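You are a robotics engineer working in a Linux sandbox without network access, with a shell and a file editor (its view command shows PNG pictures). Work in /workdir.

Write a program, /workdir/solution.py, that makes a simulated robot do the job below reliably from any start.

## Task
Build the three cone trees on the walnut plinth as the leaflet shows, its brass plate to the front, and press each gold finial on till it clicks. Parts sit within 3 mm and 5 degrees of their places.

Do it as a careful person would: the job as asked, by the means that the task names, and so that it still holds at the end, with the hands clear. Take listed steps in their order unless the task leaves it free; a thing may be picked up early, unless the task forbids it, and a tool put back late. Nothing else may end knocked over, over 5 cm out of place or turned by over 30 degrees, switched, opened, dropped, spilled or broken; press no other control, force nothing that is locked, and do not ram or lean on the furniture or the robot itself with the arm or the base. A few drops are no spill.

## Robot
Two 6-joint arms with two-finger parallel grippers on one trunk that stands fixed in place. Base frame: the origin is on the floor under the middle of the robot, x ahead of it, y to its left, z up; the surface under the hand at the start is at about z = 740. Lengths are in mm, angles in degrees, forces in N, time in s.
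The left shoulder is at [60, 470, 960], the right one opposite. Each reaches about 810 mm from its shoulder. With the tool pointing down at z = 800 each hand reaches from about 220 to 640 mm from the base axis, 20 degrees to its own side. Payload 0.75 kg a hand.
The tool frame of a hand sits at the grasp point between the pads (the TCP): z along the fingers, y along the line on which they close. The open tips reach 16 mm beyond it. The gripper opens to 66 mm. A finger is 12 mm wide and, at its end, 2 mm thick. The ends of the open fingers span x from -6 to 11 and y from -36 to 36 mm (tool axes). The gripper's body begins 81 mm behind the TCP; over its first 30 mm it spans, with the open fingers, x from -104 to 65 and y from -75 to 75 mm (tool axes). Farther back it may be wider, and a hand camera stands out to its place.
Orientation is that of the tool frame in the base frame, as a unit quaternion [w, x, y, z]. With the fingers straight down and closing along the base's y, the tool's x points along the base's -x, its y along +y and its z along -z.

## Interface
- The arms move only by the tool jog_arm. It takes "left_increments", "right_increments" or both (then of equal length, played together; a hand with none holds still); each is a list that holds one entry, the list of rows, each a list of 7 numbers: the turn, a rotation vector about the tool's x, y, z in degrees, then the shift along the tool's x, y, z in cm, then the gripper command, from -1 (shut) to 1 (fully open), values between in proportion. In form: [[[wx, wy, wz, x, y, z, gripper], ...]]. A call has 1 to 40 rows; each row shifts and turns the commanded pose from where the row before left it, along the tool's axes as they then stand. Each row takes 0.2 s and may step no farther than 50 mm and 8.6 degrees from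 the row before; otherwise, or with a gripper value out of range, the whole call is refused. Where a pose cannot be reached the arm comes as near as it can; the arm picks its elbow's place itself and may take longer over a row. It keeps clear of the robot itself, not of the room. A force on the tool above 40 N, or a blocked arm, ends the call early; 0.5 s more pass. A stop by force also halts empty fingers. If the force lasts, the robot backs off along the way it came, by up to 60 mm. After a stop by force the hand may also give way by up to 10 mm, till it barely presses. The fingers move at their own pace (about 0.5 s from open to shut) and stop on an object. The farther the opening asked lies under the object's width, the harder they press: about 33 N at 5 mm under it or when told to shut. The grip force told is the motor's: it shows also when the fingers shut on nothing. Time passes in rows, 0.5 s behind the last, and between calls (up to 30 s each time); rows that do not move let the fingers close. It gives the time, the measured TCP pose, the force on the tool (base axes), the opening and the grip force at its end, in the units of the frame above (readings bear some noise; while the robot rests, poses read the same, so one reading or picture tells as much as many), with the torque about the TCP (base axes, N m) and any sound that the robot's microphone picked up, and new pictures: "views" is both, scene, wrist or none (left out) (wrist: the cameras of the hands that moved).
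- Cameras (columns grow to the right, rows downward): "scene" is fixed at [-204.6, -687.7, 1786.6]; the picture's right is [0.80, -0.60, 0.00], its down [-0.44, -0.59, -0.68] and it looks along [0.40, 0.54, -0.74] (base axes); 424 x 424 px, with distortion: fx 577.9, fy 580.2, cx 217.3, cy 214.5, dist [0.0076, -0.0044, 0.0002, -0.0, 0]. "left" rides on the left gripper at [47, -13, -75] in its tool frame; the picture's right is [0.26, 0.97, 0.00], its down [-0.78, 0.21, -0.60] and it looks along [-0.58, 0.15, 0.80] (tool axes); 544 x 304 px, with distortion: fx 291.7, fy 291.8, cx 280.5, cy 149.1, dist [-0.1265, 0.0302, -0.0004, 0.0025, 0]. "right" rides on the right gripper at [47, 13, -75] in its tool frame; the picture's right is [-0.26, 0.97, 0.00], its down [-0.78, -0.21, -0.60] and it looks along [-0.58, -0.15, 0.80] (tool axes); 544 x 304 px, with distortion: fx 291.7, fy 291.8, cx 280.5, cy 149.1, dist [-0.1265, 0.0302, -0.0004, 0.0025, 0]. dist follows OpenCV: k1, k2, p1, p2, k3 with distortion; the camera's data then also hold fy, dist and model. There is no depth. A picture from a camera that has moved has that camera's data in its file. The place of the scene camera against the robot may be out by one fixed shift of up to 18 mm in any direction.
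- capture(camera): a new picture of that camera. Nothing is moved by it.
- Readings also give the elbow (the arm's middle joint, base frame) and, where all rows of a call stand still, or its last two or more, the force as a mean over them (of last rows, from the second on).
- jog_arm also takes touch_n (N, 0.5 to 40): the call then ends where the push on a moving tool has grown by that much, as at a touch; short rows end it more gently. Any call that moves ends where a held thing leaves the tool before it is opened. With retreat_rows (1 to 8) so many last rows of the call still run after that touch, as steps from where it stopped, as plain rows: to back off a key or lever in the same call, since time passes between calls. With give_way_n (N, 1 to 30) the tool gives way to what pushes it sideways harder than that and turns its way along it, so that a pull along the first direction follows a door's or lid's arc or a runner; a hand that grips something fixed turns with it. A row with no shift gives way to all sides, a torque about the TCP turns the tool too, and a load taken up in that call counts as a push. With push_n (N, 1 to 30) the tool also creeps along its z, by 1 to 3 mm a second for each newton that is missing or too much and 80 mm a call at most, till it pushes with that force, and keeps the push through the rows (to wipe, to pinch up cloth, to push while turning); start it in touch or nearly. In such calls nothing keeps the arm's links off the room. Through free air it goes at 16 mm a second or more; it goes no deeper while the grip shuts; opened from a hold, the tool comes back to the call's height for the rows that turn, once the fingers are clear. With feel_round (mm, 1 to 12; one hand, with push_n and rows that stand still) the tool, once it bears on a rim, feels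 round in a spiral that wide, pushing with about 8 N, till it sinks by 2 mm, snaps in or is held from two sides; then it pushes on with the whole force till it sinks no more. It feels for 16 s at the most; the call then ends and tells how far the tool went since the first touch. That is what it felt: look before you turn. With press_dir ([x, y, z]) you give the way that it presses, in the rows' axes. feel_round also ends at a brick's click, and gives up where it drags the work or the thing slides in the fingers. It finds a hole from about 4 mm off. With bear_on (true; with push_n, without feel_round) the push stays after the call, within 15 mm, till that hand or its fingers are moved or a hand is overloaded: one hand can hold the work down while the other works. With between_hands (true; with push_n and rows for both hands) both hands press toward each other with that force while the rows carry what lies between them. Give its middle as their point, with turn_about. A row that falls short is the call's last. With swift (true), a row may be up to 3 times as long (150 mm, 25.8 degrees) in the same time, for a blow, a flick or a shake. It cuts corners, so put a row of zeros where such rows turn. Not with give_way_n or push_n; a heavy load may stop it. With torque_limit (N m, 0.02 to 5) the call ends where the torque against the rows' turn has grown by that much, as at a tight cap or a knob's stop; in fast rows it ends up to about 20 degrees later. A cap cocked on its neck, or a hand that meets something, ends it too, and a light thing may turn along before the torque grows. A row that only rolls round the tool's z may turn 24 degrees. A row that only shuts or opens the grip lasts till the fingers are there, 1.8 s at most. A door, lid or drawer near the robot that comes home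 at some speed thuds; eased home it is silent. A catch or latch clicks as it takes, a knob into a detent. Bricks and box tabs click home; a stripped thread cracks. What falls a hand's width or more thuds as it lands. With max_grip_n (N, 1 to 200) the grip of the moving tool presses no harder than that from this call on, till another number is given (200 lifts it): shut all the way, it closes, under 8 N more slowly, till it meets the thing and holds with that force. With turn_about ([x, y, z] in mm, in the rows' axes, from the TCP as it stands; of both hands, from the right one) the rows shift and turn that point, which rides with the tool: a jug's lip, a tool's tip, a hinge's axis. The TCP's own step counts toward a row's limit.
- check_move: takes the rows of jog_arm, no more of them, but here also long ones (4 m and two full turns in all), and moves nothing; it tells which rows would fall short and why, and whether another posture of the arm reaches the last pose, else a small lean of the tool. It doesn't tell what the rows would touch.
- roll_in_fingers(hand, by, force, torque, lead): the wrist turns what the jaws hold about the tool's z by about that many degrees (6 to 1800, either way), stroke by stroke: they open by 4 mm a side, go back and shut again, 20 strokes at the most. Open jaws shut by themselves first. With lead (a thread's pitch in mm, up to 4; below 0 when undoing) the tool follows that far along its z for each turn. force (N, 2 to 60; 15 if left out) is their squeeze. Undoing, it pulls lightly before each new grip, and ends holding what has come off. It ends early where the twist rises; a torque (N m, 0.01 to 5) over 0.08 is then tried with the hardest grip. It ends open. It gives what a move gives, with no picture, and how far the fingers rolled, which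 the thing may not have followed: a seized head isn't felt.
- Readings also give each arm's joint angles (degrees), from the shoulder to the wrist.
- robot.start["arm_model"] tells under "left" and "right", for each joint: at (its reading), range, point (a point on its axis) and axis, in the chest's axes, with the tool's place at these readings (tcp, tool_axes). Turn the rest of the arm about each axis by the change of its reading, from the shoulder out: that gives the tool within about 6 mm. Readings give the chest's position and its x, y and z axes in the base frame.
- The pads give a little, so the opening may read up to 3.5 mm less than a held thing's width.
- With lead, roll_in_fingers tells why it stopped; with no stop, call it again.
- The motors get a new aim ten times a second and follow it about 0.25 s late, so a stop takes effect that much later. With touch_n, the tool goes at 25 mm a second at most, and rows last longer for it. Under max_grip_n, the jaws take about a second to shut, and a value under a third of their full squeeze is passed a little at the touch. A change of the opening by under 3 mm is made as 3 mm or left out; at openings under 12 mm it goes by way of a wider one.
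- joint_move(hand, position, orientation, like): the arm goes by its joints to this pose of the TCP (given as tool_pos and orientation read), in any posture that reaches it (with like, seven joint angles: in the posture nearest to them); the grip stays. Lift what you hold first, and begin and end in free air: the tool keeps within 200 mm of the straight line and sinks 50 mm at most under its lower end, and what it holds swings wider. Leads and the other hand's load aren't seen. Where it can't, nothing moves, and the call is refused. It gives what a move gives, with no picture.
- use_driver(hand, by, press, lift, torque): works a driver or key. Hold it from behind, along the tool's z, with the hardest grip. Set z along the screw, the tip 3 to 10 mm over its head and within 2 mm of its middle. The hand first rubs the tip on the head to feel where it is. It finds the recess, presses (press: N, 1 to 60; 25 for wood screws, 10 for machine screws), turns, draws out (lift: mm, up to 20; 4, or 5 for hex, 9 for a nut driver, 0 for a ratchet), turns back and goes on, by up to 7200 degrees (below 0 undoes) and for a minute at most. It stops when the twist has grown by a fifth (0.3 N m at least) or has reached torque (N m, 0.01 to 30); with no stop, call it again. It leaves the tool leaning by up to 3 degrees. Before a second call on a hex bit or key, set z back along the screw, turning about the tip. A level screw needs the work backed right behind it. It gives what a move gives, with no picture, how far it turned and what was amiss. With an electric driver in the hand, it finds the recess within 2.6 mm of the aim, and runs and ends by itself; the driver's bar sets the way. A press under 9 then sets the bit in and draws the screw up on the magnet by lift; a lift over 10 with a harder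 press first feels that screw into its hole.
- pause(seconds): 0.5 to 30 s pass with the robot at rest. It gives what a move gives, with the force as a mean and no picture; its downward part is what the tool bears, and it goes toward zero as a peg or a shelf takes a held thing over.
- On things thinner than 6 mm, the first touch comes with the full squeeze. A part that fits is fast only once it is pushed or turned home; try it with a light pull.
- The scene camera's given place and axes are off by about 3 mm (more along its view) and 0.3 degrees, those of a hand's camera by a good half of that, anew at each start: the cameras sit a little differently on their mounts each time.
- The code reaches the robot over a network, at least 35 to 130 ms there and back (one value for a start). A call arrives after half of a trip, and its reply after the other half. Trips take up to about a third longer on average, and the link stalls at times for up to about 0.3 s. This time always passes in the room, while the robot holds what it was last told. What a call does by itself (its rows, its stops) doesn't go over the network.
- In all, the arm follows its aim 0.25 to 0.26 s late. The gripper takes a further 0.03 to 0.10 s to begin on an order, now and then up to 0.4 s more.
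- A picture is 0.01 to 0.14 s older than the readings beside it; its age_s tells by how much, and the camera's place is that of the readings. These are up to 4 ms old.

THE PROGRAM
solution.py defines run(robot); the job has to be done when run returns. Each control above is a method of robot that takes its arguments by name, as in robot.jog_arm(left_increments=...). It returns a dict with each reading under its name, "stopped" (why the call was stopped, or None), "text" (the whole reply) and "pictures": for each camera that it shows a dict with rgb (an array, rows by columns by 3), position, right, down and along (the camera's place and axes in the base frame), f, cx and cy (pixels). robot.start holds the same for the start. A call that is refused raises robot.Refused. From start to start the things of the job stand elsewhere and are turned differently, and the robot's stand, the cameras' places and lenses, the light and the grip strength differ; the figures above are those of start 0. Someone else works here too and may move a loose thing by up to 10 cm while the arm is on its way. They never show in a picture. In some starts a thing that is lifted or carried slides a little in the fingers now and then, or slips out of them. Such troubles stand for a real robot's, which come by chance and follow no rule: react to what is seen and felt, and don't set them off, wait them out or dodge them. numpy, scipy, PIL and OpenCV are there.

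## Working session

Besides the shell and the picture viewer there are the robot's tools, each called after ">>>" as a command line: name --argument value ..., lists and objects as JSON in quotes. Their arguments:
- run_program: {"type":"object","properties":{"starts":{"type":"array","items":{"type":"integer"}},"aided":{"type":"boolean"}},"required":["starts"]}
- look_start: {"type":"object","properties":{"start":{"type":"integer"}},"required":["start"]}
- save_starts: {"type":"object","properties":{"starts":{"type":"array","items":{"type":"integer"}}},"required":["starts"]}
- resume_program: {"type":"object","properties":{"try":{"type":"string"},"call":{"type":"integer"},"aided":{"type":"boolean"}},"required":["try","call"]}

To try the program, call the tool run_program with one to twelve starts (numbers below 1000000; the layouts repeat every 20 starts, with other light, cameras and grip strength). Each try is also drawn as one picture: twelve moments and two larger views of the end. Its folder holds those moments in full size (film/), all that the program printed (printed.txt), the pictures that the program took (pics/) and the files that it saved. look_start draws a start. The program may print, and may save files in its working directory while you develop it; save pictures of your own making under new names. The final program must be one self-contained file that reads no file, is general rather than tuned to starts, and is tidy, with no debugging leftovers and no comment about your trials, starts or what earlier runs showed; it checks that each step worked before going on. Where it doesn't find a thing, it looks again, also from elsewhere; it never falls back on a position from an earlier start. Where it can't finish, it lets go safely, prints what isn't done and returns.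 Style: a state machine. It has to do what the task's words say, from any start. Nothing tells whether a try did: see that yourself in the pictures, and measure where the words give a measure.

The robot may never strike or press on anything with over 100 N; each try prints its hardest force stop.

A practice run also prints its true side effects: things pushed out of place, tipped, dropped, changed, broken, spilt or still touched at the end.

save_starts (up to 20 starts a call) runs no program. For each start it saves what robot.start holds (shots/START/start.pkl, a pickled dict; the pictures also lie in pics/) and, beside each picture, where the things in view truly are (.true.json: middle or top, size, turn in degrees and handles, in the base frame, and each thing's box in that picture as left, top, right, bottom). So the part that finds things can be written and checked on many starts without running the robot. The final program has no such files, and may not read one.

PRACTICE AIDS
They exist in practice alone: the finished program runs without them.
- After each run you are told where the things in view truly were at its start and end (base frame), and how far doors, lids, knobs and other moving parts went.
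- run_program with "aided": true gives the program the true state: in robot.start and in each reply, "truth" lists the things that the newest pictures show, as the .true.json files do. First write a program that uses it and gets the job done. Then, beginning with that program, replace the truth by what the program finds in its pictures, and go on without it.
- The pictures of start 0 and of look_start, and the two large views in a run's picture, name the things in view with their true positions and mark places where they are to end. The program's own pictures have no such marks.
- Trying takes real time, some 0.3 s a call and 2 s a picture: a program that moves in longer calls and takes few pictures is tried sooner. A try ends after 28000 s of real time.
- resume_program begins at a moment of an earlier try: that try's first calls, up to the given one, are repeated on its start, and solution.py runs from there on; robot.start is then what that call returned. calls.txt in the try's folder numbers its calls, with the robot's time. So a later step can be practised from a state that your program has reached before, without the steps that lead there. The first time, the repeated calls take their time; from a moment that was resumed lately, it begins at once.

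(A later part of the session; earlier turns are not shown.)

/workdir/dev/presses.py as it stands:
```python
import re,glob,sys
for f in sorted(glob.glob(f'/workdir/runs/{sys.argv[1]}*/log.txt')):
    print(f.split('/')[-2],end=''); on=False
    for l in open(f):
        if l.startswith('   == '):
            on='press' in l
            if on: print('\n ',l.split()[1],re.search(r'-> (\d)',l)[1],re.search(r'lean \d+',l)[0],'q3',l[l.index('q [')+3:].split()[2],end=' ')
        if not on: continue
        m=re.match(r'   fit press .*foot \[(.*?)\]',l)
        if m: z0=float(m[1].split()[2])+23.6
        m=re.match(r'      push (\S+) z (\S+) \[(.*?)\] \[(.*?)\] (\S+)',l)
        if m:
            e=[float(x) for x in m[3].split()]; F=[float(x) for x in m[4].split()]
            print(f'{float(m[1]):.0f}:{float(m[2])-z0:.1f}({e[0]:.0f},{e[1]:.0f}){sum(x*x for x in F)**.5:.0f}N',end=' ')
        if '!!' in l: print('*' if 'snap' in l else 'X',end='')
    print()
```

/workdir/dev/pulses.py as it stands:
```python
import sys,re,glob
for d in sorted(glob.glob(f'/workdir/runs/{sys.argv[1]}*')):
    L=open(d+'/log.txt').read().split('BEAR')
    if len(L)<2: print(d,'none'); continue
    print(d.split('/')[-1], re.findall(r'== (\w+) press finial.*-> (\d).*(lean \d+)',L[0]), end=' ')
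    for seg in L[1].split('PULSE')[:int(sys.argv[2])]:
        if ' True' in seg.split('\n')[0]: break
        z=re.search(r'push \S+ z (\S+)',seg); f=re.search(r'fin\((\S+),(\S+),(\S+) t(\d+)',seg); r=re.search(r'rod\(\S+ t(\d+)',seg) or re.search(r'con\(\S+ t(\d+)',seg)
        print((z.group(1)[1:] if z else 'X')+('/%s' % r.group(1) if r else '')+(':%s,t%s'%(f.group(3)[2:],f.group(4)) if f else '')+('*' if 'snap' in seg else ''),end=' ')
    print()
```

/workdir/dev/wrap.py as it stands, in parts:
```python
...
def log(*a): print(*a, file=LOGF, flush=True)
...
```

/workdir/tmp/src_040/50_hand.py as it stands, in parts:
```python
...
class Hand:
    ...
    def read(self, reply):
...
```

```bash
cd /workdir && for r in 028 031 037 038 039; do python3 dev/presses.py $r; done 2>&1 | cut -c1-260
```

```text
028_start102
  right 0 lean 0 q3 84. 2:4.5(1,0)12N 4:4.0(-0,0)16N *6:3.8(-0,-0)15N 
  left 2 lean 5 q3 56.3 2:-2.4(-2,-0)8N 4:-3.8(-1,-1)16N 6:-3.7(-2,-1)16N 8:-3.7(-2,-1)11N *10:-4.9(-2,-1)14N 
  right 1 lean 0 q3 49.4 2:-1.0(-0,-1)3N 4:-3.6(-0,-1)7N *6:-4.8(-0,-1)13N 
028_start104
  left 1 lean 5 q3 52.5 2:-0.3(-0,1)4N 4:-3.4(-0,1)6N *6:-4.5(0,1)15N 
  right 0 lean 1 q3 56.7 2:-1.1(-0,-1)6N 4:-3.7(0,-1)8N 6:-4.0(1,-0)20N 8:-4.0(0,-1)15N 10:-4.1(1,-0)20N 12:-4.1(1,-0)22N *14:-5.0(0,-1)21N 
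  left 2 lean 1 q3 78.7 2:0.2(-0,1)2N 4:-2.4(-0,2)6N 6:-3.0(1,1)13N 8:-2.9(1,2)13N 10:-2.9(1,2)14N 12:-3.1(1,2)20N *14:-4.1(0,2)16N 
028_start116
  right 0 lean 0 q3 69.6 2:-0.4(-0,-2)4N 4:-2.9(0,-1)7N *6:-3.9(0,-2)9N 
  left 1 lean 2 q3 55.6 2:-1.8(-1,1)8N 4:-2.3(-1,1)10N 6:-2.9(-0,-0)14N *8:-3.6(-0,0)19N 
  left 2 lean 0 q3 88.6 2:-0.9(-2,-0)3N 4:-2.8(-2,-0)8N 6:-3.0(-2,-0)12N 8:-3.3(-3,-0)15N 10:-3.3(-3,-0)15N 12:-3.3(-3,-0)16N *14:-3.6(-3,-1)19N 
031_start100
  right 0 lean 5 q3 87.4 2:-0.4(-0,-0)4N 4:-2.0(-1,-0)8N *6:-3.2(-1,0)11N 
  left 2 lean 1 q3 78. 2:0.5(-1,1)5N 4:-3.2(-2,1)9N 6:-3.7(-2,0)12N 8:-4.0(-2,-0)15N X10:-4.3(-2,-0)14N 12:-4.0(-3,-1)19N *14:-5.3(-2,-0)17N 
  right 1 lean 10 q3 60.6 *2:5.8(0,0)13N 
031_start106
  left 2 lean 0 q3 64.1 2:-0.4(-1,-0)5N 4:-3.1(-1,-0)11N 6:-3.2(-1,-0)11N X8:-3.0(-2,-0)15N X
  right 1 lean 17 q3 54.7 2:-0.7(0,-0)6N 4:-2.8(-0,-0)6N 6:-3.1(0,-0)10N 8:-3.7(0,0)21N 10:-3.7(1,0)16N 12:-3.7(1,0)19N 14:-3.4(1,-0)20N *16:-4.6(1,-2)28N 
  right 0 lean 11 q3 75.6 2:5.4(1,0)9N 4:5.4(1,0)13N 6:5.4(1,0)13N 8:5.5(1,-1)14N *10:3.4(0,-2)12N 
031_start107
  right 0 lean 5 q3 60.1 2:-0.5(-1,0)7N 4:-3.9(-2,-1)8N 6:-4.1(-2,0)10N *8:-5.2(-2,0)15N 
  left 2 lean 1 q3 96.6 2:1.7(-1,-0)5N 4:-1.8(-2,0)5N 6:-3.4(-1,-1)11N 8:-3.8(-1,-2)16N *10:-4.7(-1,-2)17N 
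  left 1 lean 1 q3 72.1 2:1.1(-2,-1)4N 4:-2.9(-3,-0)5N 6:-3.6(-2,-2)17N 8:-3.8(-3,-1)19N 10:-4.0(-3,-1)17N *12:-4.8(-3,-0)16N 
031_start108
  left 2 lean 1 q3 74.8 2:-0.5(-0,1)4N 4:-2.1(0,2)8N *6:-3.2(1,1)7N 
  right 0 lean 10 q3 92.8 2:0.1(-1,-0)3N 4:-1.7(-1,-0)8N 6:-2.0(-1,0)10N 8:-2.1(-1,-0)11N 10:-2.3(-1,0)17N *12:-3.3(-2,-1)18N 
  right 1 lean 11 q3 60.4 2:6.6(-0,-0)10N *4:5.5(-0,0)10N 
031_start109
  right 0 lean 11 q3 51.6 2:-1.2(1,-1)6N 4:-3.2(1,-1)7N *6:-4.8(2,-1)15N 
  left 1 lean 1 q3 61.1 2:-1.6(-1,0)6N 4:-4.1(-2,-1)6N 6:-4.6(-2,-1)12N *8:-5.6(-2,-1)14N 
  left 2 lean 1 q3 87.4 2:-0.1(-1,0)4N 4:-3.6(-1,1)5N 6:-4.5(-1,0)10N 8:-4.7(-1,0)12N 10:-4.7(-1,0)15N 12:-4.8(-1,0)18N 14:-5.1(-0,0)17N *16:-5.9(-1,0)21N 
031_start111
  right 0 lean 1 q3 53.5 2:-1.3(-0,-1)5N 4:-2.8(-1,-1)8N 6:-3.1(-2,-0)10N 8:-3.2(-2,-0)11N 10:-3.1(-2,0)14N 12:-3.2(-2,0)17N 14:-3.6(-2,1)17N *16:-4.3(-3,1)17N 
  left 2 lean 1 q3 97.4 2:1.6(-1,1)5N 4:-1.1(-1,1)5N 6:-1.8(-1,1)10N *8:-3.0(-1,1)15N 
  left 1 lean 1 q3 72.4 2:0.0(-0,0)4N 4:-2.0(-0,1)14N 6:-2.1(-0,1)13N 8:-2.2(0,1)15N 10:-2.4(1,1)16N *12:-3.4(0,2)21N 
031_start113
  left 2 lean 0 q3 88.7 2:0.7(0,1)3N 4:-2.5(0,2)3N 6:-3.6(0,2)10N *8:-4.8(1,2)12N 
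  right 0 lean 0 q3 70.7 2:-0.1(0,0)3N 4:-3.1(0,-1)13N 6:-3.3(0,-1)10N *8:-4.1(1,-1)10N 
  left 1 lean 1 q3 56.3 2:0.5(0,1)4N 4:-2.9(0,1)5N *6:-4.9(1,1)14N 
031_start114
  right 1 lean 7 q3 53.1 2:-1.4(-1,0)6N 4:-2.8(-1,0)9N 6:-2.9(-0,1)11N *8:-4.3(-1,-0)20N 
  right 0 lean 0 q3 82.9 2:-1.0(0,-1)4N 4:-2.4(0,-1)8N 6:-2.5(-0,-1)11N 8:-2.6(0,-1)10N 10:-3.0(0,-1)17N 12:-3.0(0,-1)18N 14:-3.1(0,-1)19N 16:-3.1(0,-1)19N *18:-3.9(-0,-2)23N 
  left 2 lean 1 q3 76.1 2:1.0(-0,-0)3N 4:-2.2(-1,0)7N 6:-3.3(-1,-0)11N *8:-4.1(-0,-1)18N 
037_start100
  left 2 lean 1 q3 78.1 2:-5.0(-1,-1)6N *
  right 1 lean 5 q3 54. 2:-4.9(-1,0)8N 11:-5.2(-1,-0)10N *17:-6.2(-2,-1)11N 
  right 0 lean 1 q3 83.9 2:-4.1(-1,1)10N *11:-5.0(-2,0)11N 
037_start109
  right 0 lean 12 q3 55.1 2:-5.7(1,0)10N *11:-6.5(0,-2)15N 
  left 1 lean 1 q3 60.9 2:-6.9(-1,0)4N *11:-8.2(-1,0)5N 
  left 2 lean 1 q3 87.6 2:-6.6(-1,0)4N *11:-8.0(-2,0)10N 
037_start111
  right 0 lean 1 q3 53. 2:-5.7(-2,0)6N 11:-6.2(-2,0)11N *17:-6.9(-2,1)11N 
  left 1 lean 1 q3 72.4 2:-6.1(1,1)3N 11:-7.1(2,2)8N *17:-8.3(1,2)7N 
  left 2 lean 1 q3 96.9 2:-6.9(0,1)3N *11:-8.7(-0,2)8N 
037_start114
  right 1 lean 7 q3 53.3 2:-5.3(-2,1)7N 11:-5.7(-2,1)7N *17:-6.7(-2,1)3N 
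  right 0 lean 1 q3 83.4 2:-5.1(0,0)3N 11:-5.5(0,-2)9N *17:-6.7(0,-2)9N 
  left 2 lean 1 q3 77. 2:-5.6(-1,-1)7N *11:-7.2(-1,-0)10N 
038_start100
038_start102
038_start104
038_start76
039_start101
  right 0 lean 6 q3 93. 2:-5.7(1,-1)4N *11:-6.7(0,-2)4N 
  right 2 lean 20 q3 54. 2:-2.5(-0,-1)14N 11:-2.6(2,-2)8N *17:-3.7(1,-2)14N 
  right 1 lean 1 q3 63.6 2:-5.9(1,-1)4N 11:-6.5(1,-1)10N *17:-7.4(1,-2)9N 
039_start103
  right 1 lean 21 q3 42.5 2:-3.4(-0,-0)6N 11:-3.6(-0,-1)8N *17:-4.5(0,-2)16N 
  left 2 lean 5 q3 56.3 2:-5.1(-1,0)10N 11:-5.6(-2,-0)9N *17:-6.0(-2,-1)12N 
  right 0 lean 1 q3 56.5 2:-5.1(1,-1)6N 11:-5.8(1,-1)9N *17:-6.6(-0,-2)8N 
039_start105
  left 1 lean 2 q3 56.8 2:-4.7(-0,-0)10N 11:-4.9(0,0)12N *17:-5.7(-0,1)11N 
  left 2 lean 5 q3 91.7 2:-5.1(-0,2)6N *11:-5.9(1,2)5N 
  right 0 lean 0 q3 69.8 2:-5.8(0,-1)5N 11:-6.4(2,-2)12N *17:-7.1(1,-2)12N 
039_start112
  right 0 lean 0 q3 84.1 2:-4.6(1,-1)3N *11:-6.0(0,-1)4N 
  right 1 lean 5 q3 49.2 2:-5.0(-1,-0)7N *11:-6.4(-2,-0)8N 
  left 2 lean 1 q3 77.2 2:-5.9(-1,0)2N 11:-6.6(-1,-0)11N *17:-7.9(-2,-0)10N 
039_start115
  left 1 lean 6 q3 49.7 2:-6.9(-1,-2)10N *11:-7.9(-2,-2)5N 
  right 0 lean 1 q3 59. 2:-6.0(1,0)12N *11:-6.6(0,-2)14N 
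  left 2 lean 2 q3 78.5 2:-6.3(-1,-0)9N 11:-6.8(-1,-1)10N *17:-7.4(-1,-1)9N 
039_start117
  right 0 lean 0 q3 84.6 2:-5.8(-0,0)11N *11:-7.0(-1,-1)10N 
  right 1 lean 5 q3 52. 2:-6.1(-1,0)6N *11:-7.4(-1,-0)12N 
  left 2 lean 4 q3 80.4 2:-6.2(-2,-0)4N *11:-8.1(-3,0)4N 
039_start118
  right 2 lean 21 q3 64. 2:-3.5(0,0)6N *11:-4.8(-4,1)5N 
  right 0 lean 1 q3 94.7 2:-4.7(0,0)7N 11:-5.4(-1,1)13N 17:-5.2(-1,2)13N *22:-6.1(-2,2)10N 
  right 1 lean 1 q3 68.3 2:-4.6(-1,0)6N *11:-5.7(-2,0)9N 
039_start119
  right 0 lean 0 q3 82.7 2:-5.4(0,-1)7N 11:-5.5(1,-2)8N *17:-6.6(1,-2)8N 
  left 2 lean 5 q3 57.1 2:-5.5(2,2)10N *11:-6.0(-0,3)15N 
  right 1 lean 1 q3 47.3 2:-5.7(0,-1)5N *11:-7.2(0,-1)18N 
```

```bash
cd /workdir && sed -n 690,745p runs/023_start44/log.txt | cut -c1-200; cat runs/023_start44/printed.txt | tail -5; ls runs | grep -c .; ls runs | grep "^03[2-6]"
```

```text
      go right 1 [ 63.5  29.4  61.3 -38.7 110.  -62.3] miss [ 1.4  0.5 -1.1]
      go right 1 [ 38.4  33.9  44.8  -3.  101.6 -81. ] miss [ 2.1  0.9 -2. ]
      go right 1 [ -3.6  10.8  75.8  -2.5  93.5 -93.1] miss [ 3.1 -0.4 -6.8]
      go right 1 [ 10.1 -26.3 126.  -23.9  76.7 -94.7] miss [-0.9 -1.4 -0.4]
      go right 1 [ -1.4 -27.1 114.6  -3.7  91.9  -0.7] miss [-2.  -1.5 -0.2]
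   fit see_seated d [-0.2  1.7  1. ] foot [400.5 148.5 912.8] tilt 0.6 sup 0.19 T[404.0, 40.0, 948.0] 1
   stock 1 [('finia', 397, -316, 746, 0)] holes [402.6 -62.2 774.  400.9  42.7 774.2 400.6 146.7 774.2]
[1074 t1563 c94] choose
   == right finial [ 396.9 -315.5  746. ] tilt 0 -> 2 None lean 45 q [   6.5   42.4   99.1   34.5   72.1 -145.7]
[1074 t1563 c94] approach
      go right 1 [   1.7   39.5   92.    30.1   81.7 -142.6] miss [ 2.2 -1.   1.4]
   fit approach d [-1.6  2.1  0.6] foot [ 395.3 -313.5  746.6] tilt 0.0 sup 0.54 T[404.0, 40.0, 948.0] 1
[1077 t1577 c94] grasp
   grip [2.5 0.  9.1] lean 44.9 open 21.8 y off 0.2
[1082 t1584 c94] carry
   held 1083 [3.3 0.1 6.5] lean 44.3 side 0.1 sup 0.65 open 21.8 mid [ 396.2 -315.3  806.2] T[404.0, 40.0, 948.0] 1
[1083 t1584 c94] sight
      go right 2 [ 57.7  46.9  46.7  20.3  55.5 -39.7] miss [  1.7  -0.9 -11.5]
   held 1085 [ 3.3 -0.   6.7] lean 44.2 side -0.0 sup 0.56 open 21.8 mid [364.  121.9 944.1] T[404.0, 40.0, 948.0] 1
      go right 1 [ 64.6  48.6  53.1  13.   32.  -20. ] miss [ -2.4   0.5 -12.9]
   held 1087 [3.4 0.2 6.3] lean 44.2 side 0.0 sup 0.53 open 21.8 mid [341.7 175.6 918.4] T[404.0, 40.0, 948.0] 1
   fit see_mark d [-2.   0.9 -0.7] foot [397.6 144.6 912.4] tilt 1.3 sup 0.34 T[404.0, 40.0, 948.0] 1
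[1087 t1592 c94] mate
      go right 2 [62.3 48.8 46.1 -5.  42.2  3.9] miss [ -2.1  -0.3 -14.8]
   held 1089 [3.3 0.2 6.3] lean 44.2 side 0.0 sup 0.62 open 21.8 mid [395.4 144.3 941. ] T[404.0, 40.0, 948.0] 1
      sink 1096 False 792:(-0.5 0.2 -2.1) 931:(0.8 0.0 -6.0) 928:(-0.2 0.9 -2.9) 926:(-0.0 0.6 -0.5) 923:(0.6 0.8 2.5) 920:(1.7 0.9 4.4) 919:(0.2 0.1 5.7) 918:(0.4 1.0 5.7)
      sink 1104 True 926:(-0.6 -2.6 -1.3) 931:(-1.3 -2.4 -6.8) 928:(-0.9 -2.3 -3.4) 926:(-0.1 -1.6 -1.6) 922:(0.6 1.7 2.5) 919:(1.4 0.0 3.9) 917:(0.9 0.2 3.7) 916:(-0.4 0.8 -0.4)
      push 3.0 z 933.2 [-0.3  0.1 -1. ] [ 4.5  8.4 13.2] 21.1
      push 4.5 z 932.6 [-0.4 -0.4 -0.6] [ 2.7  4.2 12.4] 21.1
      push 6.0 z 927.5 [-1.6 -1.3 -5.1] [ 1.7  3.6 14.8] 20.8
      push 7.5 z 925.4 [-2.1 -0.6 -2.1] [ 3.3  4.1 17.7] 20.8
      push 9.0 z 919.5 [-2.4 -1.7 -5.9] [ 2.4  4.9 19.5] 18.5
      push 10.5 z 919.6 [-1.3 -0.4  0.1] [ 3.9  6.7 23.1] 18.2
      push 12.0 z 919.2 [-1.1 -0.3 -0.4] [-0.7 -4.1 20.2] 18.2
      push 13.5 z 918.8 [-1.5 -0.9 -0.4] [-3.2 -6.7 21.9] 18.2
      push 15.0 z 918.1 [-1.4 -1.3 -0.7] [ -4.3 -10.4  22.8] 18.2
      push 16.5 z 917.9 [-1.4 -1.4 -0.2] [-3.3 -6.6 24.7] 18.2
      push 18.0 z 917.6 [-1.4 -1.4 -0.2] [-5.5 -8.2 27.2] 18.2
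      push 19.5 z 917.5 [-1.8 -1.6 -0.1] [ -8.8 -19.2  26.6] 18.2
      push 21.0 z 917.3 [-1.7 -1.5 -0.3] [-10.7 -21.3  27. ] 18.2
      push 22.5 z 917.0 [-1.4 -1.  -0.3] [-3.6 -6.2 31.7] 18.2
      push 24.0 z 916.2 [-1.5 -0.5 -0.7] [-12.1 -22.   30. ] 18.5
      push 25.5 z 915.3 [-0.7 -0.7 -0.9] [-2.5 -4.  33.9] 18.5
      !! 1121 stopped in row 1 (right hand): the force on the tool passed its limit at 200 N (the readings are from after the stop); the commanded pose is now the measured one ['heard: thud, thud']
   TROUBLE 1121 the right arm stopped early: stopped in row 1 (right hand): the force on the tool passed its limit at 200 N (the readings are from after the stop); the commanded pose is now the measur
[1121 t1624 c95] recover
[1135 t1638 c95] leave
   TROUBLE 1135 a move was refused: row 9 steps farther than a row can; nothing moved
[1135 t1638 c95] recover
[1136 t1640 c95] leave
   TROUBLE 1136 a move was refused: row 9 steps farther than a row can; nothing moved
[1136 t1640 c95] recover
[1137 t1642 c95] leave
   TROUBLE 1137 a move was refused: row 9 steps farther than a row can; nothing moved
trouble: the right arm stopped early: stopped in row 1 (right hand): the force on the tool passed its limit at 200 N (the readings are from after the stop); the commanded pose is now the measured one
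trouble: a move was refused: row 9 steps farther than a row can; nothing moved
trouble: a move was refused: row 9 steps farther than a row can; nothing moved
trouble: a move was refused: row 9 steps farther than a row can; nothing moved
built [6, 6, 5] calls 1137 cpu 95 MB 391
121
032_start106
033_start106
034_start100
034_start106
035_start106
036_start100
036_start114
```

```bash
cd /workdir && for r in 034 035 036; do python3 dev/presses.py $r; done 2>&1 | cut -c1-330; python3 dev/pulses.py 043 100 | cut -c1-900
```

```text
034_start100
  right 0 lean 1 q3 83.1 2:-0.3(-0,-1)3N *4:-3.0(-1,-1)12N 14:-3.1(-0,-1)22N 18:-3.3(-1,-1)27N 22:-3.3(-1,-1)26N 26:-3.4(-1,-1)27N 
  left 2 lean 1 q3 77.9 2:-1.4(-1,1)2N 4:-2.9(-2,1)8N 6:-3.6(-0,0)12N 8:-3.9(-0,-0)13N 10:-4.2(-0,-0)14N 12:-4.2(-0,-0)21N 14:-4.2(-0,-0)21N 16:-4.6(-0,-0)20N *14:-5.5(-0,0)19N 18:-5.4(-0,-1)24N 22:-5.4(-1,0)24N 26:-5.5(-1,0)31N 
  right 1 lean 4 q3 52. 2:-1.9(-0,-0)7N 4:-2.4(-0,0)10N 6:-3.0(0,1)11N *14:-3.6(-1,0)18N 18:-3.7(-1,0)16N 22:-3.7(-2,-0)24N X
034_start106
  right 1 lean 17 q3 55.5 2:-3.1(-1,-1)13N 4:-3.6(0,-0)16N 6:-3.7(0,-1)13N 8:-3.8(2,-2)23N 10:-4.3(2,-2)20N *14:-5.2(1,-3)20N 18:-5.4(1,-3)24N 22:-5.7(1,-4)35N 26:-5.6(-0,-6)33N 
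  right 0 lean 1 q3 70.5 2:5.0(1,1)9N 4:-0.5(0,-0)2N 6:-2.7(0,-1)13N 8:-2.9(1,-1)16N 10:-3.0(0,-1)17N 12:-3.0(0,-1)19N 14:-3.0(-1,-2)20N 16:-3.1(0,-2)22N *14:-3.8(-0,-2)18N 18:-3.9(0,-2)21N 22:-4.3(0,-1)22N 26:-4.3(-1,-2)30N 
  left 2 lean 1 q3 65.3 2:1.7(-0,-0)4N 4:-1.8(-1,0)6N 6:-3.5(-0,-0)13N 8:-3.9(0,-1)17N 10:-3.7(0,-1)17N *14:-4.7(-0,-1)18N 18:-4.8(0,-1)22N 22:-4.9(0,-0)25N 26:-5.1(0,1)30N 
035_start106
  left 2 lean 0 q3 64.1 Traceback (most recent call last):
  File "/workdir/dev/presses.py", line 14, in <module>
    print(f'{float(m[1]):.0f}:{float(m[2])-z0:.1f}({e[0]:.0f},{e[1]:.0f}){sum(x*x for x in F)**.5:.0f}N',end=' ')
                                           ^^
NameError: name 'z0' is not defined
036_start100
  right 0 lean 1 q3 84. 3:-4.5(0,-0)10N *6:-5.5(-1,0)10N 
  left 2 lean 1 q3 77.8 3:-5.7(0,1)9N 6:-6.0(1,1)15N 9:-6.2(1,1)21N 12:-6.2(1,1)18N 15:-6.5(2,1)20N *18:-7.7(1,2)27N 
  right 1 lean 6 q3 53. 3:-5.1(-1,0)9N 6:-5.6(-3,1)12N 9:-6.6(-4,2)15N 12:-6.6(-5,2)17N 15:-6.7(-5,2)23N 18:-6.8(-5,2)27N 21:-6.7(-6,2)23N 24:-6.8(-6,2)33N 27:-6.8(-6,1)33N X
036_start114
  right 1 lean 7 q3 52.4 3:-6.1(-0,0)13N *6:-7.5(-1,0)18N 
  right 0 lean 1 q3 82.9 3:-5.4(-0,0)6N 6:-6.1(-0,1)15N 9:-6.3(-0,1)19N *12:-7.0(-0,-0)20N 
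  left 2 lean 1 q3 77.2 3:-5.7(-2,1)6N 6:-6.1(-2,2)14N *9:-7.0(-3,2)16N 
043_start100 [('right', '0', 'lean 5')] 13.6/0 X/3* 
043_start101 [('right', '2', 'lean 22')] 35.0/1 34.8/1 34.1/1 33.3/1* 
043_start102 [('right', '0', 'lean 0')] 11.2/1 11.2/1 10.6/2 11.1/1 10.8/2 10.0/2* 
043_start103 [('left', '2', 'lean 5')] 33.0/2:8,t2 32.8/3:8,t3 32.2/2:7,t2* 
043_start104 [('left', '1', 'lean 3')] 51.5/1:8,t2 50.6/1:7,t2* 
043_start105 [('left', '1', 'lean 6')] 52.8/1:8,t2 52.7/2:8,t3 52.5/2:8,t3 53.1/2:8,t2 53.1/1:8,t2 52.7/2:8,t3 53.1/1:8,t2 53.1/1:8,t2 52.9/2:8,t3 52.7/2:8,t3 52.8/2:8,t3 52.6/2:8,t3 52.6/2:8,t3 52.7/2:8,t3 52.6/3:8,t4 52.4/3:8,t4 52.9/2:8,t4 52.9/2:8,t3 52.9/2:8,t3 52.8/1:8,t3 52.8/1:8,t3 52.7/2:8,t3 52.6/2:8,t3 52.8/1:8,t3 52.8/2:8,t3 52.8/2:8,t3 52.5/2:8,t4 52.7/2:8,t4 52.8/2:8,t4 52.9/1:8,t3 52.9/2:8,t4 52.5/2:8,t4 52.8/2:8,t3 52.8/2:8,t3 52.3/2:8,t4 52.4/2:8,t4 52.6/2:8,t4 52.5/3:8,t4 52.7/3:8,t4 52.5/3:8,t4 52.6/2:8,t5 52.8/1:8,t3 52.6/2:8,t3 52.9/2:8,t3 52.8/2:8,t3 52.6/1:8,t3 52.7/2:8,t3 52.9/1:8,t3 52.9/1:8,t3 52.7/2:8,t3 52.8/1:8,t3 52.6/1:8,t3 52.8/2:8,t3 52.7/2:8,t3 52.8/2:8,t4 52.4/2:8,t4 52.6/1:8,t4 52.6/3:8,t4 52.6/3:8,t5 52.9/1:8,t4 52.9/1:8,t3 52.5/2:8,t4 52.7/1:8,t3 52.4/2:8,t4 52.8/1:8,t4 52.4/1:8,t4 52.8/2:8,t4 52.7/2:8,t4 52.8/1:8,t4 53.0/1:8,t3 52.6/2:8,t4 52.7/2:8,
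043_start106 [('right', '1', 'lean 16')] 53.4/1:9,t1 53.4/0:9,t2 53.1/0:8,t2 53.3/0:9,t2 53.0/1:8,t2 53.0/1:8,t2 53.1/1:8,t2 53.3/1:9,t2 52.9/1:8,t2 53.0/0:8,t2 52.6/0:8,t2 53.3/1:9,t2 53.0/1:8,t2 53.4/1:9,t2 52.9/1:8,t3 53.4/0:9,t3 52.9/1:8,t3 53.2/2:8,t3 53.4/0:9,t3 52.7/0:8,t3 52.2/0:8,t7 52.4/0:8,t7 51.9/0:8,t7 X/0 
043_start107 [('left', '1', 'lean 1')] 51.9/0:9,t0 50.0/1:7,t0* 
043_start108 [('right', '0', 'lean 0')] 13.0/1:9,t0 12.1/2:8,t0 12.6/0:8,t0 12.2/0:8,t0 12.4/0:8,t0 12.4/0:8,t1 11.9/1:8,t1 12.6/1:8,t1 12.4/0:8,t1 12.0/1:8,t0 11.9/2:8,t1 11.9/2:8,t1 12.5/1:8,t1 12.2/1:8,t1 12.0/2:8,t1 12.5/1:8,t1 12.3/1:8,t1 12.5/1:8,t1 12.6/0:8,t1 12.2/0:8,t0 12.2/1:8,t0 11.2/1:7,t1* 
043_start109 [('left', '1', 'lean 4')] 50.9/1:8,t1 49.8/1:7,t1* 
043_start208 [('right', '1', 'lean 5')] 52.6/1:9,t1 51.2/2:7,t2* 
043_start214 [('left', '2', 'lean 0')] 31.7/0:8,t0 31.3/0:8,t0 31.4/1:8,t1 31.0/1:8,t1 31.2/0:8,t0 31.3/1:8,t0 31.5/1:8,t0 31.4/2:8,t0 31.4/1:8,t1 31.3/1:8,t1 31.2/1:8,t1 31.6/1:8,t1 31.4/2:8,t1 31.4/1:8,t1 31.7/1:8,t1 31.2/2:8,t1 31.7/0:8,t0 31.2/1:8,t1 31.5/1:8,t1 31.3/1:8,t1 31.2/1:8,t1 31.2/2:8,t1 31.5/1:8,t1 31.2/2:8,t1 31.4/1:8,t1 31.4/1:8,t1 31.1/2:8,t1 31.6/1:8,t1 31.1/2:8,t1 31.7/1:8,t1 31.2/1:8,t1 31.3/1:8,t1 31.0/1:8,t1 31.0/2:8,t1 31.8/2:8,t1 31.4/1:8,t1 31.4/1:8,t1 31.4/1:8,t0 31.1/1:8,t0 31.1/1:8,t1 30.3/2:7,t1* 
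```

```bash
cd /workdir && for s in 100 101; do echo == $s; awk '/BEAR/{on=1} on' runs/043_start$s/log.txt | head -22 | cut -c1-260; cat runs/043_start$s/printed.txt | cut -c1-200; done; echo == 106; awk '/BEAR/{on=1} on' runs/043_start106/log.txt | tail -22 | cut -c1-260; grep -n -B3 -A3 "!!.*limit" runs/043_start101/log.txt runs/037_start100/log.txt | cut -c1-300
```

```text
== 100
BEAR [-1.  -0.3  0. ] [ 353.7 -112.6  911.1]
      push 2 z 913.6 [-1.  -0.5  2.5] [-1.2 -2.1  7.1] 66.0
   T spo(355,-116,791 t0 y-145) dis(355,-116,818 t0 y5) rod(354,-116,827 t0 y-124) col(355,-115,843 t0 y72) con(355,-115,851 t0 y94)
PULSE 0 6 False [ 0.9 -1.8]
      !! 307 stopped in row 5 (right hand): the force on the tool passed its limit at 127 N (the readings are from after the stop); the commanded pose is now the measured one ['heard: snap']
   TROUBLE 307 the right arm stopped early: stopped in row 5 (right hand): the force on the tool passed its limit at 127 N (the readings are from after the stop); the commanded pose is now the measured one
   T spo(347,-104,791 t2 y-124) dis(347,-102,818 t2 y-5) rod(347,-101,828 t3 y-81) col(347,-100,843 t1 y143) con(347,-100,851 t2 y92)
0 6 True row 5 (right hand): the force on the tool passed its limit at 127 N (the readings are from heard: snap
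built [5, 0, 0] calls 308 cpu 23 MB 308
== 101
BEAR [-0.2  1.   0. ] [412.7  -4.8 931.8]
      push 2 z 935.0 [0.9 0.4 3.2] [0.5 0.8 7.7] 66.1
   T spo(404,-6,791 t0 y30) dis(404,-6,818 t0 y-109) rod(404,-6,837 t1 y-64) con(404,-6,861 t0 y111) col(404,-6,863 t0 y-35)
PULSE 0 6 False [0.4 0.3]
      push 6.0 z 934.8 [ 1.2 -0.9  3.1] [-1.1 -1.1  5.7] 66.1
   T spo(404,-6,791 t0 y30) dis(404,-6,818 t0 y-109) rod(404,-6,838 t1 y-64) con(404,-7,861 t0 y111) col(404,-7,863 t0 y-35)
PULSE 1 6 False [1.5 0.6]
      !! 301 stopped in row 5 (right hand): the force on the tool passed its limit at 40 N (the readings are from after the stop); the commanded pose is now the measured one []
   TROUBLE 301 the right arm stopped early: stopped in row 5 (right hand): the force on the tool passed its limit at 40 N (the readings are from after the stop); the commanded pose is now the measured one
   T spo(403,-6,791 t0 y30) dis(403,-6,818 t0 y-108) rod(403,-5,837 t1 y-65) con(403,-5,861 t0 y111) col(403,-5,863 t0 y-34)
      push 2 z 934.1 [ 0.3 -0.2  2.3] [ 4.7  6.7 11.8] 66.1
   T spo(403,-6,791 t0 y30) dis(403,-6,818 t0 y-108) rod(403,-5,837 t1 y-65) con(404,-5,861 t0 y111) col(404,-5,863 t0 y-34)
PULSE 2 6 False [-0.5  1. ]
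      !! 306 None ['heard: snap']
      push 6.0 z 933.3 [ 0.4 -1.7  1.3] [-6.5 -8.9  5.8] 66.1
   T spo(403,-6,791 t0 y30) dis(403,-6,818 t0 y-109) rod(403,-5,838 t1 y-64) con(404,-5,861 t0 y111) col(404,-5,863 t0 y-34)
PULSE 3 17 True [1.9 0.2]
      push 17.0 z 933.1 [ 0.1 -0.1  2. ] [ 4.3  5.6 10.2] 66.1
   T spo(403,-6,791 t0 y31) dis(402,-5,818 t0 y-108) rod(402,-5,837 t1 y-62) con(403,-5,861 t0 y111) col(403,-5,863 t0 y-34)
PULSE 4 17 True [-1.6 -2.3]
      push 17.0 z 933.4 [-0.6 -0.7  1.1] [-3.4 -2.7  7.4] 66.1
   T spo(403,-6,791 t0 y31) dis(403,-6,818 t0 y-108) rod(404,-6,837 t0 y-62) con(403,-5,861 t0 y111) col(404,-5,863 t0 y-34)
1 6 False row 5 (right hand): the force on the tool passed its limit at 40 N (the readings are from  
2 6 heard: snap
built [0, 0, 5] calls 385 cpu 23 MB 249
== 106
PULSE 16 8 False [ 1.2 -2.6]
      push 8.0 z 953.2 [ 1.8 -3.2  2.4] [-3.3 -4.7  5.7] 65.9
   T dis(407,-13,818 t1 y151) rod(407,-14,848 t2 y-87) con(406,-14,871 t1 y-20) col(406,-14,883 t1 y7) fin(406,-17,948 t3 y-90)
PULSE 17 8 False [-0.3  1.5]
      push 8.0 z 953.4 [ 1.9 -2.3  2.1] [ -9.2 -11.7   2.9] 65.9
   T dis(407,-12,818 t0 y151) rod(407,-11,848 t0 y-87) con(406,-11,871 t0 y-20) col(406,-11,883 t0 y7) fin(406,-12,949 t3 y-90)
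PULSE 18 8 False [-1.9  3.3]
      push 8.0 z 952.7 [ 1.8 -3.5  1.1] [-1.6 -2.1  7.7] 65.9
   T dis(407,-12,818 t0 y151) rod(407,-11,847 t0 y-87) con(406,-11,871 t0 y-20) col(406,-11,883 t0 y7) fin(407,-11,948 t3 y-90)
PULSE 19 8 False [-0.2  3.3]
      push 8.0 z 952.2 [ 1.8 -2.3  1. ] [ -6.7 -10.8   4.3] 65.9
   T dis(407,-11,818 t0 y151) rod(407,-11,848 t0 y-86) con(406,-11,871 t0 y-20) col(406,-11,883 t0 y7) fin(406,-11,948 t7 y-89)
PULSE 20 8 False [1.9 1.4]
      push 8.0 z 952.4 [ 0.9 -1.1  1.7] [-3.3 -4.4  7.4] 65.9
   T dis(406,-11,818 t0 y151) rod(406,-11,847 t0 y-85) con(405,-11,871 t0 y-21) col(405,-11,883 t0 y6) fin(404,-12,948 t7 y-89)
PULSE 21 8 False [-1.2  1.1]
      push 8.0 z 951.9 [-0.4 -1.2  0.4] [-5.6 -6.7  3.6] 65.9
   T dis(406,-11,818 t0 y151) rod(407,-11,848 t0 y-85) con(405,-11,871 t0 y-21) col(405,-11,883 t0 y6) fin(406,-11,948 t7 y-89)
PULSE 22 8 False [ 0.7 -1. ]
      !! 351 stopped in row 5 (right hand): the force on the tool passed its limit at 151 N (the readings are from after the stop); the commanded pose is now the measured one ['heard: thud']
   TROUBLE 351 the right arm stopped early: stopped in row 5 (right hand): the force on the tool passed its limit at 151 N (the readings are from after the stop); the commanded pose is now the measured one
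   T dis(408,-11,818 t0 y154) rod(408,-11,848 t0 y-70) con(408,-12,871 t0 y-61) col(408,-12,883 t0 y-3)
runs/043_start101/log.txt-172-      push 6.0 z 934.8 [ 1.2 -0.9  3.1] [-1.1 -1.1  5.7] 66.1
runs/043_start101/log.txt-173-   T spo(404,-6,791 t0 y30) dis(404,-6,818 t0 y-109) rod(404,-6,838 t1 y-64) con(404,-7,861 t0 y111) col(404,-7,863 t0 y-35)
runs/043_start101/log.txt-174-PULSE 1 6 False [1.5 0.6]
runs/043_start101/log.txt:175:      !! 301 stopped in row 5 (right hand): the force on the tool passed its limit at 40 N (the readings are from after the stop); the commanded pose is now the measured one []
runs/043_start101/log.txt-176-   TROUBLE 301 the right arm stopped early: stopped in row 5 (right hand): the force on the tool passed its limit at 40 N (the readings are from after the stop); the commanded pose is now the measured one
runs/043_start101/log.txt-177-   T spo(403,-6,791 t0 y30) dis(403,-6,818 t0 y-108) rod(403,-5,837 t1 y-65) con(403,-5,861 t0 y111) col(403,-5,863 t0 y-34)
runs/043_start101/log.txt-178-      push 2 z 934.1 [ 0.3 -0.2  2.3] [ 4.7  6.7 11.8] 66.1
--
runs/037_start100/log.txt-378-   SEE toolx [-0.  1. -0.] hole [350.5  96.6 774.4]
runs/037_start100/log.txt-379-   SEE 0 892 [('rod', [353.0, 95.0, 838.0], 0, -67.0), ('finial', [353.0, 95.0, 929.0], 0, -110.0)]
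runs/037_start100/log.txt-380-      push 2 z 932.0 [-1.3 -1.2  1.6] [-0.2  0.5  5.7] 65.5
runs/037_start100/log.txt:381:      !! 894 stopped in row 4 (left hand): the force on the tool passed its limit at 40 N (the readings are from after the stop); the commanded pose is now the measured one ['heard: snap']
runs/037_start100/log.txt-382-   TROUBLE 894 the left arm stopped early: stopped in row 4 (left hand): the force on the tool passed its limit at 40 N (the readings are from after the stop); the commanded pose is now the measured one
runs/037_start100/log.txt-383-[894 t1004 c79] recover
runs/037_start100/log.txt-384-[897 t1008 c79] survey
```

View /workdir/runs/024_start48/film.png

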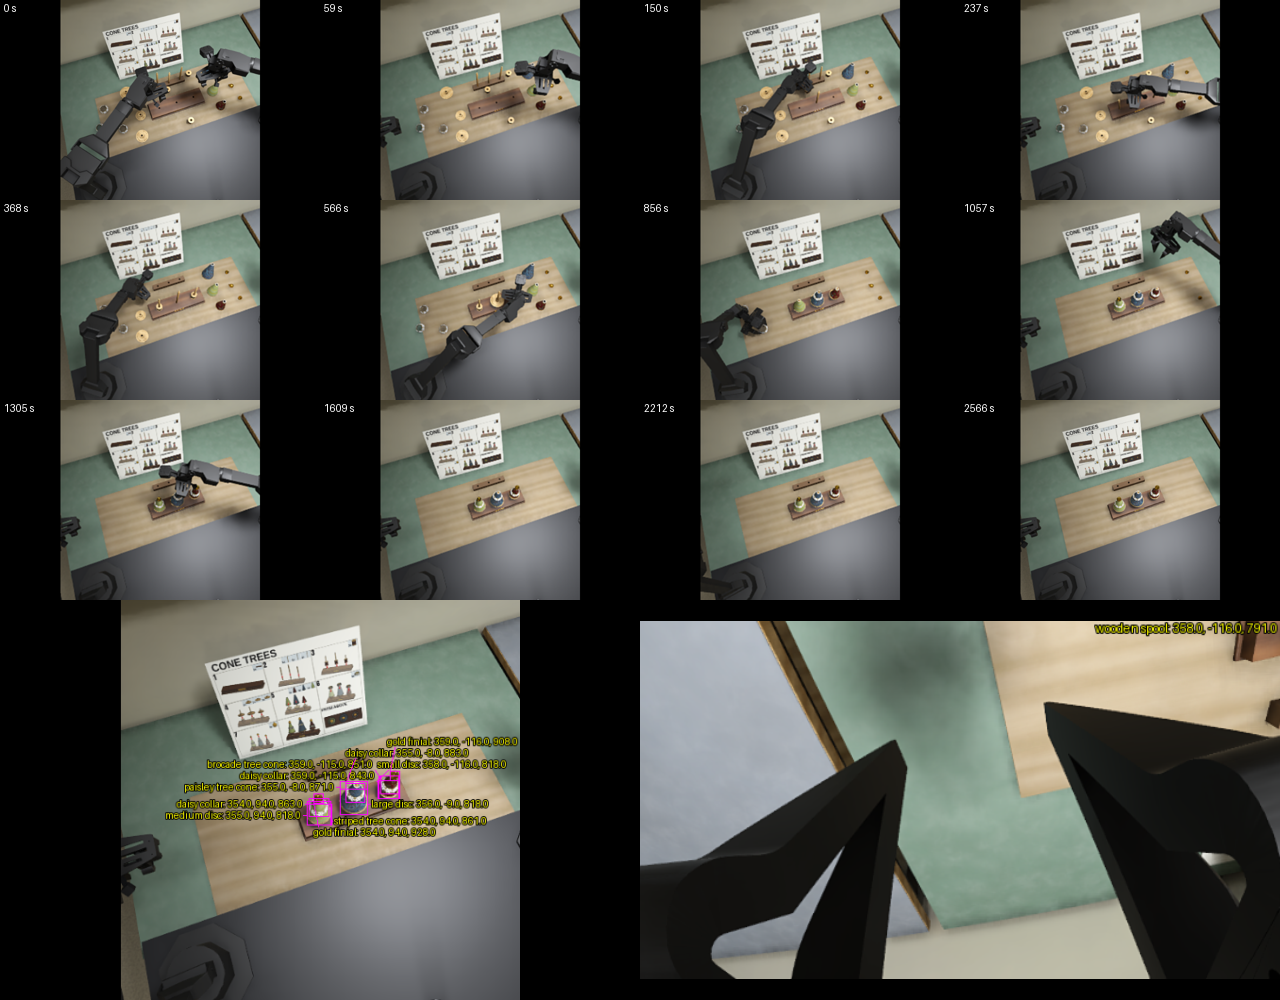

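```bash
cd /workdir && cat dev/rp.py; ls runs/024_start48 | grep -v state; grep -n -B12 -A6 "thud" runs/026_start45/log.txt | grep -v " go " | cut -c1-220
```

```text
exec(open('/workdir/dev/lib.py').read())
import io
def thaw(path):
    class U(pickle.Unpickler):
        def persistent_load(s, p):
            return {'robot': lambda: None, 'kind': lambda: LEAFLET[p[1]][p[2]], 'cls': lambda: globals()[p[1]], 'none': lambda: None}[p[0]]()
    return U(open(path,'rb')).load()
def state(run,n=None):
    fs=sorted(glob.glob(f'/workdir/runs/{run}*/state_*.pkl'),key=lambda f:int(f.split('_')[-1][:-4]))
    fs=[f for f in fs if n is None or int(f.split('_')[-1][:-4])<=n] or fs[:1]
    return thaw(fs[-1])
def hview(T,S,n):
    name,a,r=T[n]; h=a['camera']; kin=S['hands'][h=='right'].kin
    return HandView(r['pictures'][h],kin,next(x[2][h+'_opening'] for x in T[n:0:-1] if h+'_opening' in x[2]))
def kind_of(name): return next(k for st in LEAFLET for k in st if k.name.startswith(name))
def overlay(V,shape,pose,half=None,out=460,edges=True):
    pts=visible_edges(V,shape,pose,5)[0] if edges else []
    return crop(V,pose.at(shape.height/2),half or max(shape.radius,shape.height/2)*1.3,pts,out)
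def save(ims,cols,path='/workdir/tmp/a.png'):
    h=max(i.shape[0] for i in ims); w=max(i.shape[1] for i in ims); rows=(len(ims)+cols-1)//cols
    S=np.zeros((rows*h,cols*w,3),'u1')
    for k,i in enumerate(ims): S[k//cols*h:k//cols*h+i.shape[0],k%cols*w:k%cols*w+i.shape[1]]=i
    cv2.imwrite(path,S[...,::-1])
_T={}
def tape_of(run):
    if run not in _T:
        if len(_T)>1: _T.pop(next(iter(_T)))
        _T[run]=tape(run)
    return _T[run]
def fits(run):
    f=open(glob.glob(f'/workdir/runs/{run}*/fits.pkl')[0],'rb'); out=[]
    try:
        while 1: out.append(dict(pickle.load(f),run=run))
    except EOFError: pass
    return out
def fviews(F):
    T=tape_of(F['run']); out=[]
    for n,rot,eye,screens,tool in F['views']:
        name,a,r=T[n]; V=View(r['pictures'][a['camera']]); V.rot,V.eye,V.tool=rot,eye,tool
        V.screens=[(a,b,[Solid(x) for x in c]) for a,b,c in screens]; out.append(V)
    return out
def shape_of(name): return globals()[name] if name.isupper() else kind_of(name).shape
def samples(key):
    F=pickle.load(open(f'/workdir/tmp/s_{key}.pkl','rb'))
    for f in F:
        f['V']=[]
        for (n,rot,eye,screens,tool),pic in zip(f['views'],f['pics']):
            V=View(pic); V.rot,V.eye,V.tool=rot,eye,tool; V.screens=[(a,b,[Solid(x) for x in c]) for a,b,c in screens]; f['V'].append(V)
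    return F
def surveys(run):
    """(views, truths) of each tour of a run"""
    T=tape_of(run); S=state(run); L=[l.split() for l in open(glob.glob(f'/workdir/runs/{run}*/log.txt')[0]) if l.startswith('[')]; out=[]
    for a,b in zip(L,L[1:]):
        if a[-1] in('calibrate','survey','review'):
            ns=[n for n in range(int(a[0][1:])+1,int(b[0][1:])+1) if T[n][0]=='capture']
            if len(ns)>10: out.append(([hview(T,S,n) for n in ns],truths([(0,T[n][2]) for n in ns if 'truth' in T[n][2]]),ns[0]))
    return out
calls.txt
film.png
fits.pkl
log.txt
printed.txt
solution.py
540-   stock 3 [('finia', 268, -328, 746, 0), ('finia', 448, -327, 746, 0), ('finia', 339, -319, 757, 90)] holes [357.2 -62.4 774.3 356.2  42.6 774.3 354.7 147.6 774.6]
541-[936 t1422 c140] carry
542-   held 937 [ 4.8 -1.7 13. ] lean 46.8 side 2.1 sup 0.30 open 44.1 mid [ 273.6  478.1 1056.9] T[280.0, 477.0, 1051.0] 46
543-   TROUBLE 937 the collar has slipped
544-[937 t1422 c140] recover
545:      !! 939 None ['heard: thud']
546-[939 t1444 c140] survey
--
674-   stock 3 [('finia', 268, -328, 746, 0), ('finia', 339, -319, 757, 90), ('finia', 448, -327, 746, 0)] holes [357.2 -62.4 774.3 356.2  42.6 774.3 354.7 147.6 774.6]
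675-[1149 t1810 c193] carry
676-   held 1150 [ 2.3 -0.3 19.7] lean 39.9 side 0.1 sup 0.47 open 43.3 mid [ 275.9  479.4 1048.2] T[279.0, 476.0, 1048.0] 39
677-   TROUBLE 1150 the collar has slipped
678-[1150 t1810 c193] recover
679:      !! 1152 None ['heard: thud']
680-[1152 t1828 c193] survey
```

```bash
cd /workdir && cat > /tmp/a.py <<'E'
import re,glob
for s in (105,106,108,214,103):
    L=open(f'runs/043_start{s}/log.txt').read().split('BEAR')[1]; print(s)
    out=[]
    for seg in L.split('PULSE'):
        f=re.search(r'fin\((\S+),(\S+),(\S+) t(\d+) y(\S+)\)',seg); r=re.search(r'rod\((\S+),(\S+),(\S+) t(\d+) y(\S+)\)',seg)
        if f and r: out.append('%s/%s:%s/%s%s'%(r[5],f[5],r[4],f[4],'*' if 'snap' in seg else ''))
    print(' '.join(o for i,o in enumerate(out) if i%2==0 or '*' in o))
E
python3 /tmp/a.py
```

```text
105

106
-87/-89:1/1 -87/-89:0/2 -87/-90:1/2 -87/-89:1/2 -87/-89:1/2 -87/-90:0/2 -87/-90:1/2 -87/-89:1/3 -87/-89:1/3 -87/-90:0/3 -86/-89:0/7 -85/-89:0/7
108
-156/-93:1/0 -156/-93:0/0 -156/-93:0/0 -156/-93:1/1 -156/-103:0/1 -156/-104:2/1 -156/-103:1/1 -156/-103:2/1 -157/-106:1/1 -157/-106:0/1 -156/-106:1/0 -157/-106:1/1* -157/-107:1/1 -157/-107:0/0 -157/-106:1/1 -157/-106:0/0 -157/-106:0/0 -156/-106:0/0 -156/-106:1/1 -156/-106:0/0 -155/-105:2/2 -156/-106:1/1 -156/-105:1/1 -155/-105:1/1 -155/-105:1/1 -155/-105:2/2 -155/-105:1/1 -156/-106:1/1 -156/-105:2/2 -156/-106:1/1 -156/-106:2/2 -155/-105:2/2
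214
-125/-132:0/0 -124/-121:1/1 -124/-121:0/0 -124/-121:1/0 -124/-121:1/1 -124/-122:1/1 -124/-122:2/1 -124/-121:1/1 -124/-121:0/0 -124/-121:1/1 -124/-121:1/1 -124/-121:1/1 -124/-121:1/1 -124/-121:2/1 -124/-121:2/1 -124/-121:1/1 -124/-121:1/1 -124/-121:2/1 -124/-121:1/1 -123/-121:1/0 -123/-121:2/1* -123/-121:2/1 -123/-121:2/2 -124/-121:2/2 -124/-122:2/2 -123/-121:1/1 -123/-121:2/2 -122/-120:3/2 -122/-120:1/1 -121/-118:2/2 -121/-119:2/2 -121/-119:3/3 -121/-119:2/2 -122/-120:2/2 -122/-120:2/2 -122/-120:2/2 -122/-120:2/2 -121/-119:2/2 -121/-119:2/2 -121/-118:3/3
103
-77/118:2/2 -78/116:2/2* -78/116:2/2 -78/116:2/2 -78/116:2/2 -78/116:2/2 -78/116:2/2 -78/116:2/2 -78/116:2/2 -78/116:2/2 -78/116:2/2 -78/116:2/2 -78/116:2/2 -78/116:2/2 -78/116:2/2 -78/116:2/2 -78/116:2/2 -79/116:2/2 -79/116:2/2 -78/116:2/2 -79/116:2/2
```

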